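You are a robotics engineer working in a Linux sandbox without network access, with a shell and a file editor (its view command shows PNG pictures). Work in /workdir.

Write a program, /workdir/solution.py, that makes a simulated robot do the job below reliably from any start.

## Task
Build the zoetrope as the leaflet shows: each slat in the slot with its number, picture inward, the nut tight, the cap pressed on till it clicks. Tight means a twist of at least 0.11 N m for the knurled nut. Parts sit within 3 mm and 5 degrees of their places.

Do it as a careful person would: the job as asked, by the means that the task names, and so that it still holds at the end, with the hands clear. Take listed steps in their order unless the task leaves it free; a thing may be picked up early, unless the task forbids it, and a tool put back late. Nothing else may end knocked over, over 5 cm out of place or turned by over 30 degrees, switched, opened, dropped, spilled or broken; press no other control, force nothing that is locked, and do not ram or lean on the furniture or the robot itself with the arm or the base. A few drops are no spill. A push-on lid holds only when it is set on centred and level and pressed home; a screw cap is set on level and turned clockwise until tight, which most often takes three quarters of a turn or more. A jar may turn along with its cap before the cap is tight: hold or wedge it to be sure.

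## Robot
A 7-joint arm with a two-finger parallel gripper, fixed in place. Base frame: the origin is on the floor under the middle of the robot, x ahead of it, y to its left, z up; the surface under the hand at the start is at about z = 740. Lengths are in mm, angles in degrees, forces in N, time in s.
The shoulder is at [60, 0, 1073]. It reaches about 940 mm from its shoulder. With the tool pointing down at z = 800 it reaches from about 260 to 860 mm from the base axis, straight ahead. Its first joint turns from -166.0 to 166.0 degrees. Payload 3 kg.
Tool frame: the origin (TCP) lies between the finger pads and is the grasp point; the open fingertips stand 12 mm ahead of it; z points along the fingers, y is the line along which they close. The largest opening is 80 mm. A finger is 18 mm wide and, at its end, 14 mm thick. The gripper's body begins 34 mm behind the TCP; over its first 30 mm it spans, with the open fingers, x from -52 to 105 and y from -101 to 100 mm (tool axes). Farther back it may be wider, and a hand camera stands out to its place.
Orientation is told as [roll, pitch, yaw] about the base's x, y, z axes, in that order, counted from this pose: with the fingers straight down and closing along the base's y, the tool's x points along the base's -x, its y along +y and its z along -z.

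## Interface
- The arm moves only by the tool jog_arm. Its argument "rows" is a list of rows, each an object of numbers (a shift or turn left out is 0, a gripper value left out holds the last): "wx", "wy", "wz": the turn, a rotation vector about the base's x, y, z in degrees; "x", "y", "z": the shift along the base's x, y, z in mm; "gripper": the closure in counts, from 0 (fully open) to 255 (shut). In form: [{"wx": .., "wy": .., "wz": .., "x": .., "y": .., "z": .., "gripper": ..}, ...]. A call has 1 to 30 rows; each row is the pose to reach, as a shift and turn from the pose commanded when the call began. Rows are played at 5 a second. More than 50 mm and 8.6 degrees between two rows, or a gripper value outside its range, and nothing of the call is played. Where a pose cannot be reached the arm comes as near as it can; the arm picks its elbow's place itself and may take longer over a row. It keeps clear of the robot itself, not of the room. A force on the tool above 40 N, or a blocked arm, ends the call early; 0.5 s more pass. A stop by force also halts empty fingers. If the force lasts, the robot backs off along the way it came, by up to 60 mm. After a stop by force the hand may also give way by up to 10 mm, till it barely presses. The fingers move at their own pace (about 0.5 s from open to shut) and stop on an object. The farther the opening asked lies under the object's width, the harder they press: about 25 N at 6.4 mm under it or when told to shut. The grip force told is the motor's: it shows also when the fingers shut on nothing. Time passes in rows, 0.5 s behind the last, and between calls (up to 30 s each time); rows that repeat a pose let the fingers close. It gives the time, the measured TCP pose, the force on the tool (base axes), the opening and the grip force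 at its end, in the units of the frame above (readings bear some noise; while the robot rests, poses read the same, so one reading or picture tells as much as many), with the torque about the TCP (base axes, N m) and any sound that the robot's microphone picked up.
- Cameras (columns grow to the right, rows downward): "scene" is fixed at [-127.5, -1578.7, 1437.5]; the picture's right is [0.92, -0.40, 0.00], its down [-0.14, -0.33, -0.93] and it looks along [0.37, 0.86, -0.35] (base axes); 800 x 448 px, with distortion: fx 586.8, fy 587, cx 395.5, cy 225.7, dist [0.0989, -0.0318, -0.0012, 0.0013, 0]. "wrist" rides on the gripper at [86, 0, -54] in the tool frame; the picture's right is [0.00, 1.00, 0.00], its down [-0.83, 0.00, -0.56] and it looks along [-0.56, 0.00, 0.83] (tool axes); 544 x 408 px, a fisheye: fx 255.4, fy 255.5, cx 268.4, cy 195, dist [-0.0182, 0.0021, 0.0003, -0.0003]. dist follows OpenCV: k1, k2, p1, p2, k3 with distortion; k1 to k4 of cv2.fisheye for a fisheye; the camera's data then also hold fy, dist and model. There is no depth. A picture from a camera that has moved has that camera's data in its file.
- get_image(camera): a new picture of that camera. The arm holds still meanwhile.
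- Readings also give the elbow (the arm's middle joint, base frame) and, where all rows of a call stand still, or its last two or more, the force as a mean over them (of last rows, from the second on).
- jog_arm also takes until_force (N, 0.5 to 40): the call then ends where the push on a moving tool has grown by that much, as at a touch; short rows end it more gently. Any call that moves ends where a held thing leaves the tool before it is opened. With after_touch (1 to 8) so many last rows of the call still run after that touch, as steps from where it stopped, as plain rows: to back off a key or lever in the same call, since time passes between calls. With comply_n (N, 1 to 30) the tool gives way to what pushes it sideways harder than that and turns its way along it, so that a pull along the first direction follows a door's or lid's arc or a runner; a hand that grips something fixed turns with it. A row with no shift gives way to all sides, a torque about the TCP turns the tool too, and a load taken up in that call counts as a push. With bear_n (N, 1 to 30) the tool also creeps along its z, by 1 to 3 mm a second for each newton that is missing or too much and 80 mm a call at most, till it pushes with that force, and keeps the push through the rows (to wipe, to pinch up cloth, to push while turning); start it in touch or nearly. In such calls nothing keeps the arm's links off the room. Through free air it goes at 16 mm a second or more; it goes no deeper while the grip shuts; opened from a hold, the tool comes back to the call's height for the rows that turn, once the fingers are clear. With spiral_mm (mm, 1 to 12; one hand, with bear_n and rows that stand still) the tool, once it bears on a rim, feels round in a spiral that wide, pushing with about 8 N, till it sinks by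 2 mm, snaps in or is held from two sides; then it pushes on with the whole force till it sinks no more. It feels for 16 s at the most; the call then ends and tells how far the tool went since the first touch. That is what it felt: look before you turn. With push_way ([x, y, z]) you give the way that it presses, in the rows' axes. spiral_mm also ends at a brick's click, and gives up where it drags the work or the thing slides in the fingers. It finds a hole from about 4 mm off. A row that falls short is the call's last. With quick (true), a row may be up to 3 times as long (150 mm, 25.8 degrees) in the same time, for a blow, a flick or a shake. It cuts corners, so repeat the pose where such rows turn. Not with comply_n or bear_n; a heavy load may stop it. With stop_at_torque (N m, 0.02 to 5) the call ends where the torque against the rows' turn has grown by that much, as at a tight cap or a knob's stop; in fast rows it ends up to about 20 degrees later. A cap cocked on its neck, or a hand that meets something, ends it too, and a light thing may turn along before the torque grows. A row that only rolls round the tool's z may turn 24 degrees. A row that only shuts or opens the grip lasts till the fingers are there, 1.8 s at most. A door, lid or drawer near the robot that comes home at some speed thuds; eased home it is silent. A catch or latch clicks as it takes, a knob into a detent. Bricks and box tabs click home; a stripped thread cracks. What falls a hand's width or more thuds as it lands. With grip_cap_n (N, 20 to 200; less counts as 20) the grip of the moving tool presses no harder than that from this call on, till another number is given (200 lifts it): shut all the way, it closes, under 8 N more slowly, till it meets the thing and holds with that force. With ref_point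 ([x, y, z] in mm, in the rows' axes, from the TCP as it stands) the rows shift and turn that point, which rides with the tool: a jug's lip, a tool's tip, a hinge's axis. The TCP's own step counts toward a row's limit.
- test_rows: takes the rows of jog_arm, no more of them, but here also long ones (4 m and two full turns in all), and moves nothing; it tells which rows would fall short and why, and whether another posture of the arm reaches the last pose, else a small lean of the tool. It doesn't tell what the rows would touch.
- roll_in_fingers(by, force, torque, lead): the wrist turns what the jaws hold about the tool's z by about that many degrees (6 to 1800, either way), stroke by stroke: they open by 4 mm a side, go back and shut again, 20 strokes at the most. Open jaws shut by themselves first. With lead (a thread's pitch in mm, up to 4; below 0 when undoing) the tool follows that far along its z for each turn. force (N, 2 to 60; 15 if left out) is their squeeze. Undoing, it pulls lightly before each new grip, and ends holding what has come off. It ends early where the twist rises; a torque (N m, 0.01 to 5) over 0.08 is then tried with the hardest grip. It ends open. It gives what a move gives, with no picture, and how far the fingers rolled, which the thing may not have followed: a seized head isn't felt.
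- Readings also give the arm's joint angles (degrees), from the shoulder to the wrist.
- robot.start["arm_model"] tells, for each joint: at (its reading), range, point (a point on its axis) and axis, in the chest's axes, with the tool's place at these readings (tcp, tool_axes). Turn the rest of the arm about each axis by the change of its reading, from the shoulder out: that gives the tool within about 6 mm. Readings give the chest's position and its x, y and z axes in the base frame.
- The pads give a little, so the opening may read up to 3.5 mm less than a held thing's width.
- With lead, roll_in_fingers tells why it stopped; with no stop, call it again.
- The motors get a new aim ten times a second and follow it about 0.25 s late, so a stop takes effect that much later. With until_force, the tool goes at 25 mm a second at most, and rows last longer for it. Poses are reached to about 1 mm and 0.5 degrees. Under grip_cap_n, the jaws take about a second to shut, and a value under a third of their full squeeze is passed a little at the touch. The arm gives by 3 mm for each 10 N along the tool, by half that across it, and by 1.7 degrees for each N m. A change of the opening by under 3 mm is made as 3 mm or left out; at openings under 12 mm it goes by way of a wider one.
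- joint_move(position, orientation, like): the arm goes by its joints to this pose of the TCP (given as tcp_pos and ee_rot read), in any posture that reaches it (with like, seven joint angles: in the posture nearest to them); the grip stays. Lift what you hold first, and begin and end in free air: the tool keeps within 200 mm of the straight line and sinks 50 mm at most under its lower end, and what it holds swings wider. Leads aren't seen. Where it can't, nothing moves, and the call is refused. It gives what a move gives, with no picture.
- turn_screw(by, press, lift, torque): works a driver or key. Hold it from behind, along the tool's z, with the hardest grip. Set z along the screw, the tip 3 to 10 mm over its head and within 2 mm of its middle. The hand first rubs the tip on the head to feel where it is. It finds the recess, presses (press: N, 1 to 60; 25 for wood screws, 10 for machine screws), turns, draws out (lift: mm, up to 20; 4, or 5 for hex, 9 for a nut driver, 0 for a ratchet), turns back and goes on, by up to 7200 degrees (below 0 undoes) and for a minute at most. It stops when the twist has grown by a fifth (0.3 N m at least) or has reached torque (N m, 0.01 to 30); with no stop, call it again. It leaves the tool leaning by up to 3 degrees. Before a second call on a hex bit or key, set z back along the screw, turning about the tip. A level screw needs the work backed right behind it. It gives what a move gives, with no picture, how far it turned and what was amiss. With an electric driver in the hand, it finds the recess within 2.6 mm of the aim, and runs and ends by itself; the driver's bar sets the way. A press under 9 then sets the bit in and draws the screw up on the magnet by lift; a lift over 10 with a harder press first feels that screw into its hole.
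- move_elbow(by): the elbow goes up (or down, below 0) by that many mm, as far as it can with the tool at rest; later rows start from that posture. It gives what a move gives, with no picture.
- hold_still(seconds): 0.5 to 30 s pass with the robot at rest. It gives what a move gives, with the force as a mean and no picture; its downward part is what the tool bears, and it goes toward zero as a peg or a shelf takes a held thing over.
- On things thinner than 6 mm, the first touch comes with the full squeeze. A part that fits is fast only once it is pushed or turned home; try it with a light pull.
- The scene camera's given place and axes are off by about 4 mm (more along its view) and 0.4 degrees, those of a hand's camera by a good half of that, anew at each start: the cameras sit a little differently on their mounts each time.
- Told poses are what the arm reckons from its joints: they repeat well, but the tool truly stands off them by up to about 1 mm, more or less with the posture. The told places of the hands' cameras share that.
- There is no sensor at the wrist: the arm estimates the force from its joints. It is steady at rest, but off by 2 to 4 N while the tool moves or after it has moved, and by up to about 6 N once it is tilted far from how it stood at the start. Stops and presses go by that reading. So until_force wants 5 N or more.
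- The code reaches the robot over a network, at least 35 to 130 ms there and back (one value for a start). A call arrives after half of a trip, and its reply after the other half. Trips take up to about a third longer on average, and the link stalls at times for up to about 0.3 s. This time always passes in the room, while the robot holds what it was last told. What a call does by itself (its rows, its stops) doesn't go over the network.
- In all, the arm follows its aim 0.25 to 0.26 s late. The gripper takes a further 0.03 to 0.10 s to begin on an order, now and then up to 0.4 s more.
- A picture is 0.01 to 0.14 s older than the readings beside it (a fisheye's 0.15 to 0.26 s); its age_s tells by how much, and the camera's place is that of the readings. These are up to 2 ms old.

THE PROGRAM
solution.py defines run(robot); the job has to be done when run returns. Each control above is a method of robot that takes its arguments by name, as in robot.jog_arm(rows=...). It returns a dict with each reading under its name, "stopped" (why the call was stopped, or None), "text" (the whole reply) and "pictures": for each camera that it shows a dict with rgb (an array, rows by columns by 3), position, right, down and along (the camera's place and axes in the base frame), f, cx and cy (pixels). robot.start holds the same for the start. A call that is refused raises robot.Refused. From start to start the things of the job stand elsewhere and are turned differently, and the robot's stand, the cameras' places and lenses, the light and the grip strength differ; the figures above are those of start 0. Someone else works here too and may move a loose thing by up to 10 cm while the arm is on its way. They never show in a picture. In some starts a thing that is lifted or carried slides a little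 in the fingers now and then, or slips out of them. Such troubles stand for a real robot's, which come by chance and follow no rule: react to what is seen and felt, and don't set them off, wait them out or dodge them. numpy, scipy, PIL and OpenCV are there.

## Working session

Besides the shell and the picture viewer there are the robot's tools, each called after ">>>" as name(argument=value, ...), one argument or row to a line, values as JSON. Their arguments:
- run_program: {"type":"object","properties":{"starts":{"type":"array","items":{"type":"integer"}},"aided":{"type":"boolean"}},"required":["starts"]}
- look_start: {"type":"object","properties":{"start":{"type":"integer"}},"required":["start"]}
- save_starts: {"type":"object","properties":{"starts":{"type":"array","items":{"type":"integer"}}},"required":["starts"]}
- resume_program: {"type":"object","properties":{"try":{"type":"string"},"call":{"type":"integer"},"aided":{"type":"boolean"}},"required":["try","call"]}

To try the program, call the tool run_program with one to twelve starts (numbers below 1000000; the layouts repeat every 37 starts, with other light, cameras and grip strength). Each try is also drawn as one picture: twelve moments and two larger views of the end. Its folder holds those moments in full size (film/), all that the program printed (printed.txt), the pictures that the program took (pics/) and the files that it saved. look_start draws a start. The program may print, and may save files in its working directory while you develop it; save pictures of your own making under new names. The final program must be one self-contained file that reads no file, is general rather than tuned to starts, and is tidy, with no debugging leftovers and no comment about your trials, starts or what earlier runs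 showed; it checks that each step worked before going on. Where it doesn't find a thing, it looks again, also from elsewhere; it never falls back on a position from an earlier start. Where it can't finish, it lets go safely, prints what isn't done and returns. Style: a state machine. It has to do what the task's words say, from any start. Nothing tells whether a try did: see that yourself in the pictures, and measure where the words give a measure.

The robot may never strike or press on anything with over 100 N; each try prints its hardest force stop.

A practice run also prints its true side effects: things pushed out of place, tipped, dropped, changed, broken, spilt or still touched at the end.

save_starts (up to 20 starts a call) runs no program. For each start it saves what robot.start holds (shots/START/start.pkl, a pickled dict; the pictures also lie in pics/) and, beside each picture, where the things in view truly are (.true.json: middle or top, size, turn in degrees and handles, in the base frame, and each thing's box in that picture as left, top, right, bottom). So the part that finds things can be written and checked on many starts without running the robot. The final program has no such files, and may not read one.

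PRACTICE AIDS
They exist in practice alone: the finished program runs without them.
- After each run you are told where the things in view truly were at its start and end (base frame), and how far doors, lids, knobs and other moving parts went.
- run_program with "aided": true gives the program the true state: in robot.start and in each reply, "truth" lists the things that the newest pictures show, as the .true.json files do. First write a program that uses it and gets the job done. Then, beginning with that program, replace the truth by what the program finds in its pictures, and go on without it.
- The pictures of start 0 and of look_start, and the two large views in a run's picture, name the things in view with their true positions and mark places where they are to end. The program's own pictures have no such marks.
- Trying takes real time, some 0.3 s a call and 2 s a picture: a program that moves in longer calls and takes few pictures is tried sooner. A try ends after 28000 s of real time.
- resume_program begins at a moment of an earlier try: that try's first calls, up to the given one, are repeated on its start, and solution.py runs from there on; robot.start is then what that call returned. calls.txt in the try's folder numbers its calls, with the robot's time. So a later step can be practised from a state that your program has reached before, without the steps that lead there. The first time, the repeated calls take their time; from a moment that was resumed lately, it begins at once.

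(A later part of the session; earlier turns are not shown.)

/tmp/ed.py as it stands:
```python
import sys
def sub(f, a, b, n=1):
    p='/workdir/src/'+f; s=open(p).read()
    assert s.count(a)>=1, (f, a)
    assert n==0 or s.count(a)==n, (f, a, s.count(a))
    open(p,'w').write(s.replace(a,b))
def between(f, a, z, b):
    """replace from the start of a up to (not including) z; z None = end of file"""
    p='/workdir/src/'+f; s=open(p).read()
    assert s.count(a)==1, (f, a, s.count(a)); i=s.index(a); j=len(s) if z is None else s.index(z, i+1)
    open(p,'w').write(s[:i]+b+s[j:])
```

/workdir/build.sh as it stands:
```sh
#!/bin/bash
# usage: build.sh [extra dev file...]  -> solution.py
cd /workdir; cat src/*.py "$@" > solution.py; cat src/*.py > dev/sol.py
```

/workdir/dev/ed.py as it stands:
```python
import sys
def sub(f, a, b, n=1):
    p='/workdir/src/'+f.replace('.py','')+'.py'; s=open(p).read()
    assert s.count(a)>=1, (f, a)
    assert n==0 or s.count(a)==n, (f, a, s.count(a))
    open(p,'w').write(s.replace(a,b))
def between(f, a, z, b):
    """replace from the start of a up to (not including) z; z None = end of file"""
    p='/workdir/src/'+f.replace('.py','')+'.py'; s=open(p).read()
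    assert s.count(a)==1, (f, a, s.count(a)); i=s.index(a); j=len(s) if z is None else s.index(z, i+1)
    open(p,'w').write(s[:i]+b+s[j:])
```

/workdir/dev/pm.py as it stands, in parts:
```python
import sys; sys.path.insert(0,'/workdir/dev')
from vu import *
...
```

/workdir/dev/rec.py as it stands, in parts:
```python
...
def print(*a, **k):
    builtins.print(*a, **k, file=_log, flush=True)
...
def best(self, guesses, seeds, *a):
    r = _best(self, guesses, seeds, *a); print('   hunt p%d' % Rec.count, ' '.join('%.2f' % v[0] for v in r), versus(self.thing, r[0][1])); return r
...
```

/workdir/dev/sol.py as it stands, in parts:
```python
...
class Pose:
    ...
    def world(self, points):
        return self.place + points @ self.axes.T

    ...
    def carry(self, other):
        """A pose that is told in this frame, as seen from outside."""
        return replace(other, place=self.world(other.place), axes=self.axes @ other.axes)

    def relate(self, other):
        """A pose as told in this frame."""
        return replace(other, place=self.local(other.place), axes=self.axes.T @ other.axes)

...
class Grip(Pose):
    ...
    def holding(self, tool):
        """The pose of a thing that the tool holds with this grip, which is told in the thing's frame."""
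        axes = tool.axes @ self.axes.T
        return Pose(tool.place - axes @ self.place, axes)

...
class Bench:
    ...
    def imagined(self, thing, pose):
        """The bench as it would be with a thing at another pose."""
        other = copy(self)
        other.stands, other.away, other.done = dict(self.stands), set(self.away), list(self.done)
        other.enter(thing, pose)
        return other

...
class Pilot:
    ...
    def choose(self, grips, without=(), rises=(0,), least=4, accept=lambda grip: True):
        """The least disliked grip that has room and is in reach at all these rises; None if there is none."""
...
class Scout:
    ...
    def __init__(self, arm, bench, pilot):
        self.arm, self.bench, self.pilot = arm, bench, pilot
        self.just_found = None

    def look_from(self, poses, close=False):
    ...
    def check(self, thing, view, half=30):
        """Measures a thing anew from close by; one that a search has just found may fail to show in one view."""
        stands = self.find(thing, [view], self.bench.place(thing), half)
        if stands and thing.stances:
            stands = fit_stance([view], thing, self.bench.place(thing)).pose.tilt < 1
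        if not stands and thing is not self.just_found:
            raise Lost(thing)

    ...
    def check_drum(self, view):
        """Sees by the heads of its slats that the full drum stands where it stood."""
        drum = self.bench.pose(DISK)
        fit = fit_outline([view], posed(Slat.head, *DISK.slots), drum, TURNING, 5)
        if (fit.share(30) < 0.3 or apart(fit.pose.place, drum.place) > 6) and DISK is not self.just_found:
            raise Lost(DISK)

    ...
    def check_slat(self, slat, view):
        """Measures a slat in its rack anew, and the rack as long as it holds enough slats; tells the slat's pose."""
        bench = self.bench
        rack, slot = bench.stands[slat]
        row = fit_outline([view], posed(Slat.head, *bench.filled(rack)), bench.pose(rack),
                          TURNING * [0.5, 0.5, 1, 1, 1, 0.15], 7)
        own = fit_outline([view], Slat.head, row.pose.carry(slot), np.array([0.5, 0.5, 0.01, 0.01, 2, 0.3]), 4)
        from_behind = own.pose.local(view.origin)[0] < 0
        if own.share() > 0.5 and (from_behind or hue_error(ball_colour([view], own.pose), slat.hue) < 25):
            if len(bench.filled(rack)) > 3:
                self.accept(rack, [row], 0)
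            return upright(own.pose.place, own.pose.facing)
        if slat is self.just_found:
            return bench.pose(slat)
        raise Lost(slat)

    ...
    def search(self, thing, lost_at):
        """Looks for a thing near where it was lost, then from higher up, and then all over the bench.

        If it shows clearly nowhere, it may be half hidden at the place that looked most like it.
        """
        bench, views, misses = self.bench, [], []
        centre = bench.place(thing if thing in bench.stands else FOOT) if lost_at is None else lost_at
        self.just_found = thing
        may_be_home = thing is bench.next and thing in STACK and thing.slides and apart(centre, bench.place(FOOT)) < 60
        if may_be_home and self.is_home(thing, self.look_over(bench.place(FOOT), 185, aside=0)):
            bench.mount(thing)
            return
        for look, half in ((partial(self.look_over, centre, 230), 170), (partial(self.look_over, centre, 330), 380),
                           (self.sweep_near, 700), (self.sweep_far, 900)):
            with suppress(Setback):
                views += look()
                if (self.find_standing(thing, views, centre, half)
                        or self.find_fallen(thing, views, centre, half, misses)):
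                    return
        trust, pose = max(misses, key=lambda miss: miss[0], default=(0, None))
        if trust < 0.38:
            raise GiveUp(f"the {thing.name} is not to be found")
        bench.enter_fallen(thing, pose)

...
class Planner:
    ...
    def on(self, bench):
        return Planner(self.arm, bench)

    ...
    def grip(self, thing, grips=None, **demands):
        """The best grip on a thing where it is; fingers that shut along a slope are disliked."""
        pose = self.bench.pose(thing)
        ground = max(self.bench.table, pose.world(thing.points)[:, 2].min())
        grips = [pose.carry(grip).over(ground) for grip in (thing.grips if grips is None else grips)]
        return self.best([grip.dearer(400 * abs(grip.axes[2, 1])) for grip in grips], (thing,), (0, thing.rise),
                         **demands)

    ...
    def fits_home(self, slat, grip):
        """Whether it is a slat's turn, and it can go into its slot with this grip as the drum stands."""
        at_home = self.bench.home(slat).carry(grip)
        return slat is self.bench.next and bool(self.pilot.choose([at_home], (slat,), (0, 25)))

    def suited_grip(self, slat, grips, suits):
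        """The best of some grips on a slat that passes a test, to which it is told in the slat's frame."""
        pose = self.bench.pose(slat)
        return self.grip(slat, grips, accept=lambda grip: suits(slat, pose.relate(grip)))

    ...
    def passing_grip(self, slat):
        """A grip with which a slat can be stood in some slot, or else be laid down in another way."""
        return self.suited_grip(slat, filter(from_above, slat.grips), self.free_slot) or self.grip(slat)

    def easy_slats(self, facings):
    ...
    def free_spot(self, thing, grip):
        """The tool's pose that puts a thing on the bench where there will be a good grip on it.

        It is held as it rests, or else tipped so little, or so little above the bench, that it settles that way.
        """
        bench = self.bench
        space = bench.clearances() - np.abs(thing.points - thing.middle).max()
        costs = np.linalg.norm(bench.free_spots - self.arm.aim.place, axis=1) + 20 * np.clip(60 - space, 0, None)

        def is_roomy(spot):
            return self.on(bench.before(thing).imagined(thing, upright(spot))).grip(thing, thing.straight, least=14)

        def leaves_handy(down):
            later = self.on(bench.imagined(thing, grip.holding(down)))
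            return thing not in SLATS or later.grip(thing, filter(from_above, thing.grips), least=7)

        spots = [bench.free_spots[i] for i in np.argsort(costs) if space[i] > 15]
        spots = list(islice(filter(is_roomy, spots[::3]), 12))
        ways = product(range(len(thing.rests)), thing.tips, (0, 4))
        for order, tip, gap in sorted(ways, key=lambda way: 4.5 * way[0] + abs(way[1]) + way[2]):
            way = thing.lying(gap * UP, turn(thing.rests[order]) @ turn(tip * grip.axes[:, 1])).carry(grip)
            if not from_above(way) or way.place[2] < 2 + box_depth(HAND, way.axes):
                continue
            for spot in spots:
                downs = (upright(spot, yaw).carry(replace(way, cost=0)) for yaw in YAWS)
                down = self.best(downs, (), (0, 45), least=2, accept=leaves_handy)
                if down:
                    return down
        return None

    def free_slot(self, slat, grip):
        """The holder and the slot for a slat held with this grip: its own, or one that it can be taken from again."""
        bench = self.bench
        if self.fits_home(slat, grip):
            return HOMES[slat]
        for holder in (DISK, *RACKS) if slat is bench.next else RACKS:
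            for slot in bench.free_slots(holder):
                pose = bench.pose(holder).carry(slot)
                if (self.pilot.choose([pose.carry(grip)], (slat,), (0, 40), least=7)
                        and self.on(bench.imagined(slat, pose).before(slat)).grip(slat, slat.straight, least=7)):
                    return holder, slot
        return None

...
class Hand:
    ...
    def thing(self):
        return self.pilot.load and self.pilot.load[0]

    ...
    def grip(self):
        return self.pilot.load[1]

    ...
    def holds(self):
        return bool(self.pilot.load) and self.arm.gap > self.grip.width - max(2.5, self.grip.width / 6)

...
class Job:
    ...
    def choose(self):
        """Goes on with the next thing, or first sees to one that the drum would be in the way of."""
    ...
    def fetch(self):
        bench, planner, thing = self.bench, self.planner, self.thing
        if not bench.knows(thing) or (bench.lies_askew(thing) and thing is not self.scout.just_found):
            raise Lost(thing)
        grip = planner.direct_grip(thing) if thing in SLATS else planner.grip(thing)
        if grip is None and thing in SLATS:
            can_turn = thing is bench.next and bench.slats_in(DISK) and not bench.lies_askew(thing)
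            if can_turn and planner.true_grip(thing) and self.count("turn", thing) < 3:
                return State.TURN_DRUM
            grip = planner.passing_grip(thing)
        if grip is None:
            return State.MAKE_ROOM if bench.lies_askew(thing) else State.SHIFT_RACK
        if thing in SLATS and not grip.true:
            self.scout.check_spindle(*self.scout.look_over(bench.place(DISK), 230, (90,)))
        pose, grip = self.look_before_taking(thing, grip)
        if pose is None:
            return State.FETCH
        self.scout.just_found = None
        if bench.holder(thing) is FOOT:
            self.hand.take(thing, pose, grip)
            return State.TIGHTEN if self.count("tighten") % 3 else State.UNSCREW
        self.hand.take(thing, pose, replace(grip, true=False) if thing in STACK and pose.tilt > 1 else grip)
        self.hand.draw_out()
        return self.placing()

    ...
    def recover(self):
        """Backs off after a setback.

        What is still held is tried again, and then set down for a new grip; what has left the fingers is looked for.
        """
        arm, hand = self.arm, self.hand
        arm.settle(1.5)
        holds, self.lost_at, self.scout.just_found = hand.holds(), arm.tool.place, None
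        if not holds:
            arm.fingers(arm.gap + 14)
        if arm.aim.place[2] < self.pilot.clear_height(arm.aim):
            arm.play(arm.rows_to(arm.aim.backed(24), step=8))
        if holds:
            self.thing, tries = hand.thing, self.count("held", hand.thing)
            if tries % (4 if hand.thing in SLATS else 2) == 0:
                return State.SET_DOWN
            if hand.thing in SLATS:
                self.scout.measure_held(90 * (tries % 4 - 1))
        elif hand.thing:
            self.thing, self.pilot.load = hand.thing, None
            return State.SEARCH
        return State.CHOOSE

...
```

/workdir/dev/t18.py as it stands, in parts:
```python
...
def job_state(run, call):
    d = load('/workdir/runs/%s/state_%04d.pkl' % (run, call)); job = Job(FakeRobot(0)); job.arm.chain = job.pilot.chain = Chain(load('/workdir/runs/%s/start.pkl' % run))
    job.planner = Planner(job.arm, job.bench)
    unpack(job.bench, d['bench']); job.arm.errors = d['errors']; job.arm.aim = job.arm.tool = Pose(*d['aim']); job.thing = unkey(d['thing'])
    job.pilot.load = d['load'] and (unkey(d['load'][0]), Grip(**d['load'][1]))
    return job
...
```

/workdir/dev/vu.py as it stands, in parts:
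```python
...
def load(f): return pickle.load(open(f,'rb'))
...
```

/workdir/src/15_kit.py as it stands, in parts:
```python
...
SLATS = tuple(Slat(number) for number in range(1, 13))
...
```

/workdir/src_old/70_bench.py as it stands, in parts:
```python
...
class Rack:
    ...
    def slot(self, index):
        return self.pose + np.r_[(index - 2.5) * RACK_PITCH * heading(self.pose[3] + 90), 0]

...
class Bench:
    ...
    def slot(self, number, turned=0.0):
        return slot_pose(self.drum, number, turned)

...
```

View /workdir/tmp/a.png

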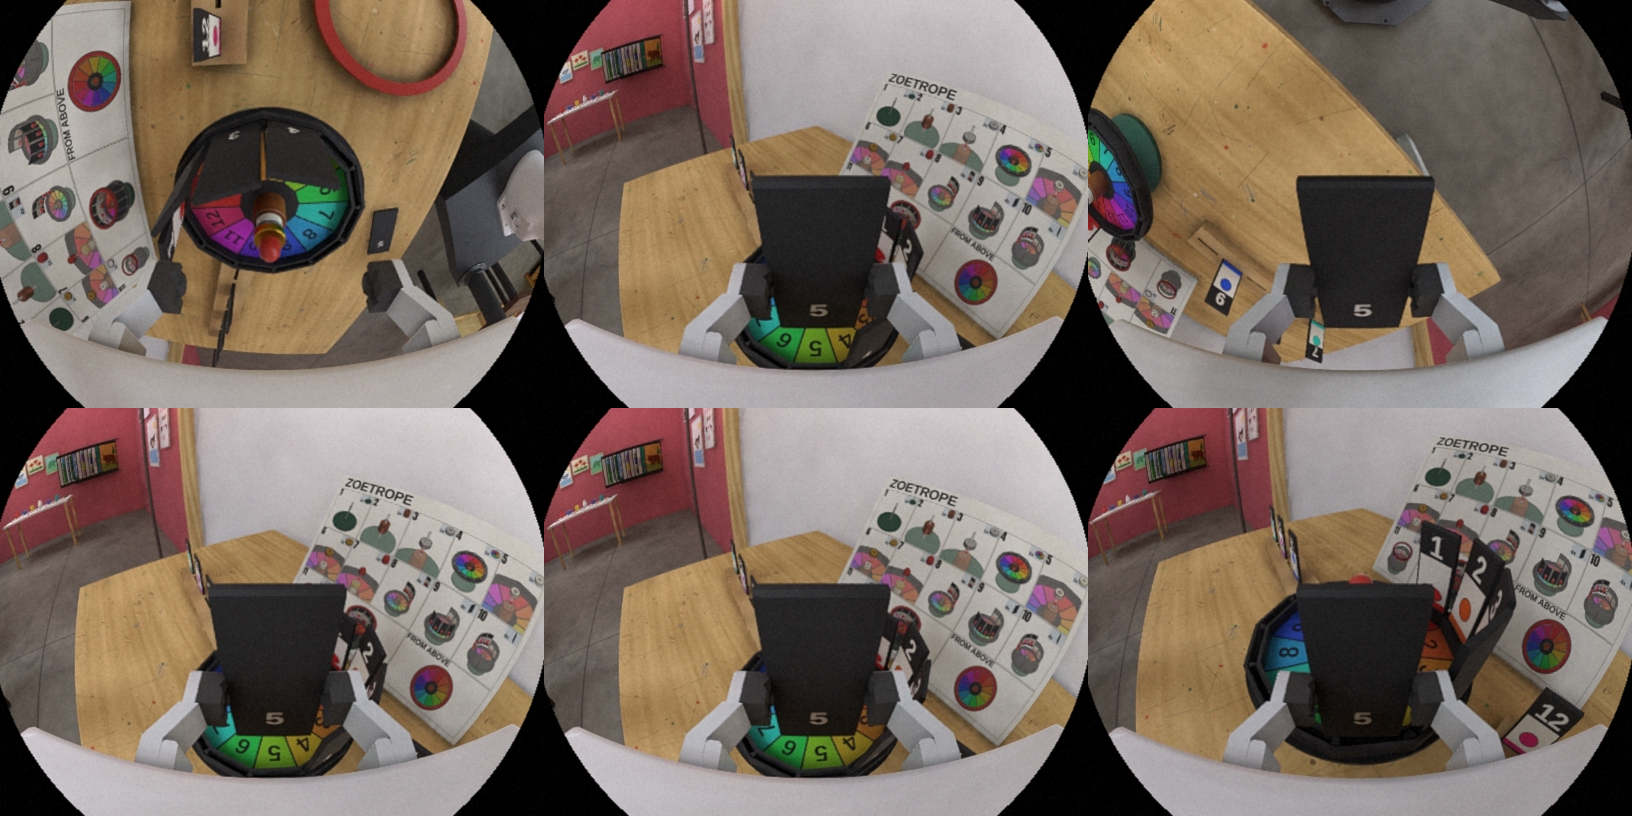

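```bash
cd /workdir/dev; grep -n just_found ../src/*.py *.py | cut -c1-170; cat > /tmp/e.py <<'EOF'
import sys; sys.path.insert(0,'/workdir/dev')
from ed import *
sub('78_scout','''        self.just_found = None
''','''        self.just_found = set()
''')
sub('78_scout','thing is not self.just_found','thing not in self.just_found')
sub('78_scout','DISK is not self.just_found','DISK not in self.just_found')
sub('78_scout','slat is self.just_found','slat in self.just_found')
sub('78_scout','self.just_found = thing','self.just_found.add(thing)')
sub('90_job','thing is not self.scout.just_found','thing not in self.scout.just_found')
sub('90_job','self.scout.just_found = None','self.scout.just_found.clear()',2)
sub('90_job','''        holds, self.lost_at, self.scout.just_found = hand.holds(), arm.tool.place, None
''','''        holds, self.lost_at = hand.holds(), arm.tool.place
        self.scout.just_found.clear()
''')
sub('80_plan','''        return slat is self.bench.next and bool(self.pilot.choose([at_home], (slat,), (0, 25)))
''','''        return slat is self.bench.next and bool(self.best([at_home], (slat,), (0, 25)))
''')
sub('80_plan','''                if (self.pilot.choose([pose.carry(grip)], (slat,), (0, 40), least=7)
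''','''                if (self.best([pose.carry(grip)], (slat,), (0, 40), least=7)
''')
sub('80_plan','''        """A grip with which a slat can be stood in some slot, or else be laid down in another way."""
        return self.suited_grip(slat, filter(from_above, slat.grips), self.free_slot) or self.grip(slat)
''','''        """A grip with which a slat can be stood in some slot."""
        return self.suited_grip(slat, filter(from_above, slat.grips), self.free_slot)
''')
sub('90_job','grip = planner.passing_grip(thing)','grip = planner.passing_grip(thing) or planner.grip(thing)')
sub('80_plan','''            later = self.on(bench.imagined(thing, grip.holding(down)))
            return thing not in SLATS or later.grip(thing, filter(from_above, thing.grips), least=7)
''','''            return thing not in SLATS or self.on(bench.imagined(thing, grip.holding(down))).passing_grip(thing)
''')
EOF
python /tmp/e.py; cd ..; ./build.sh dev/rec.py; cd dev; cat > t59.py <<'EOF'
from t18 import *
for call in (644,694,810):
    job=job_state('063_start193',call); th=job.thing; b=job.bench; pl=job.planner; g=job.pilot.load[1]
    t0=time.time(); print(call, g.place, 180-g.tilt, pl.free_slot(th,g)); d=pl.free_spot(th,g); print(time.time()-t0)
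    if d:
        pose=g.holding(d); print(' down',d.place,180-d.tilt,pose.world(th.middle),pose.axes[:,2]); l=pl.on(b.imagined(th,pose)); r=l.passing_grip(th); print(' then',r.cost,pose.relate(r).place,180-r.tilt, l.free_slot(th,pose.relate(r))[0].name)
EOF
timeout 500 python t59.py
```

```text
../src/78_scout.py:13:        self.just_found = None
../src/78_scout.py:191:        if not stands and thing is not self.just_found:
../src/78_scout.py:201:        if (fit.share(30) < 0.3 or apart(fit.pose.place, drum.place) > 6) and DISK is not self.just_found:
../src/78_scout.py:233:        if slat is self.just_found:
../src/78_scout.py:272:        self.just_found = thing
../src/90_job.py:119:        if not bench.knows(thing) or (bench.lies_askew(thing) and thing is not self.scout.just_found):
../src/90_job.py:134:        self.scout.just_found = None
../src/90_job.py:194:        self.scout.just_found = None
../src/90_job.py:461:        holds, self.lost_at, self.scout.just_found = hand.holds(), arm.tool.place, None
sol.py:1580:        self.just_found = None
sol.py:1758:        if not stands and thing is not self.just_found:
sol.py:1768:        if (fit.share(30) < 0.3 or apart(fit.pose.place, drum.place) > 6) and DISK is not self.just_found:
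sol.py:1800:        if slat is self.just_found:
sol.py:1839:        self.just_found = thing
sol.py:2363:        if not bench.knows(thing) or (bench.lies_askew(thing) and thing is not self.scout.just_found):
sol.py:2378:        self.scout.just_found = None
sol.py:2438:        self.scout.just_found = None
sol.py:2705:        holds, self.lost_at, self.scout.just_found = hand.holds(), arm.tool.place, None
y11.py:5:    job.scout.just_found = job.thing
y9.py:18:        job.scout.just_found = thing
644 [-9.51 -0.    6.24] 89.0 None
0.563065767288208
 down [135.48 349.27 751.43] 0.9999999999991758 [175.82 338.46 741.92] [ 0.97 -0.26  0.  ]
 then 127.90498495582806 [-13.68   0.    33.03] 33.99999999999994 disk
694 [-10.68   0.    48.29] 88.99999999999999 None
0.5494842529296875
 down [176.09 338.39 752.6 ] 1.0000000000057128 [175.82 338.46 741.92] [ 0.97 -0.26  0.  ]
 then 123.46172606876866 [-13.68   0.    33.03] 34.00000000000023 disk
810 [-10.74   0.16  48.72] 88.79732423814602 None
1.1531610488891602
 down [175.08 358.49 752.66] 1.2037552487997232 [175.82 358.46 741.92] [-0.97  0.26  0.  ]
 then 63.275847403689866 [-13.68   0.    73.03] 34.0000000000002 disk
```

```bash
cd /workdir/dev; cat > /tmp/e.py <<'EOF'
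import sys; sys.path.insert(0,'/workdir/dev')
from ed import *
sub('80_plan','''        def leaves_handy(down):
            return thing not in SLATS or self.on(bench.imagined(thing, grip.holding(down))).passing_grip(thing)
''','''        def leaves_handy(most, down):
            later = thing in SLATS and self.on(bench.imagined(thing, grip.holding(down))).passing_grip(thing)
            return thing not in SLATS or (later and later.cost < most)
''')
sub('80_plan','''        ways = product(range(len(thing.rests)), thing.tips, (0, 4))
        for order, tip, gap in sorted(ways, key=lambda way: 4.5 * way[0] + abs(way[1]) + way[2]):
''','''        ways = product((85, 200), range(len(thing.rests)), thing.tips, (0, 4))
        for most, order, tip, gap in sorted(ways, key=lambda way: (way[0], 4.5 * way[1] + abs(way[2]) + way[3])):
''')
sub('80_plan','accept=leaves_handy)','accept=partial(leaves_handy, most))')
EOF
python /tmp/e.py; cd ..; ./build.sh dev/rec.py; cd dev; timeout 500 python t59.py; cat y6.py; awk 'length>120' sol.py
```

```text
644 [-9.51 -0.    6.24] 89.0 None
0.7232482433319092
 down [139.65 317.58 751.43] 0.9999999999991758 [175.82 338.46 741.92] [0.87 0.5  0.  ]
 then 77.61675489284477 [-13.68   0.    53.03] 33.99999999999994 disk
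694 [-10.68   0.    48.29] 88.99999999999999 None
1.7195377349853516
 down [175.61 338.26 752.6 ] 1.0000000000057128 [175.82 338.46 741.92] [-0.71 -0.71  0.  ]
 then 63.331146064375346 [-13.68   0.    73.03] 34.00000000000023 disk
810 [-10.74   0.16  48.72] 88.79732423814602 None
1.4748921394348145
 down [175.08 358.49 752.66] 1.2037552487997232 [175.82 358.46 741.92] [-0.97  0.26  0.  ]
 then 63.275847403689866 [-13.68   0.    73.03] 34.0000000000002 disk


def run(robot):
    """Dev: the whole job with deliberate drops."""
    Rec.skip, Rec.budget = True, 2200
    job = fresh(robot); arm = job.arm
    rng = np.random.default_rng(int(abs(robot.start['tcp_pos'][0] * 70 + robot.start['tcp_pos'][1] * 30)) + 1)
    doomed = {STACK[rng.integers(6)], *(SLATS[i] for i in rng.choice(12, 4, replace=False))}
    travel = Pilot.travel
    def dropping(self, goal):
        if self.load and self.load[0] in doomed:
            thing, grip = self.load; doomed.discard(thing)
            up, stops, down = self._route(goal)
            if rng.random() < 0.5:
                arm.follow(up[1:max(2, int(len(up) * rng.uniform(0.3, 1)) + 1)])
            else:
                arm.follow(up[1:]); q = stops[0] + (stops[1] - stops[0]) * rng.uniform(0.1, 0.8)
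                arm.swing_to(self.chain.forward(q)[0], q)
            arm.fingers(grip.width + 12); arm.fingers(0)
            raise Setback('DROPPED %s at %s' % (thing.name, arm.tool.place.round()))
        return travel(self, goal)
    Pilot.travel = dropping
    guarded(job.run)
```

```bash
cd /workdir; ./build.sh dev/rec.py
```

```text
(no output)
```

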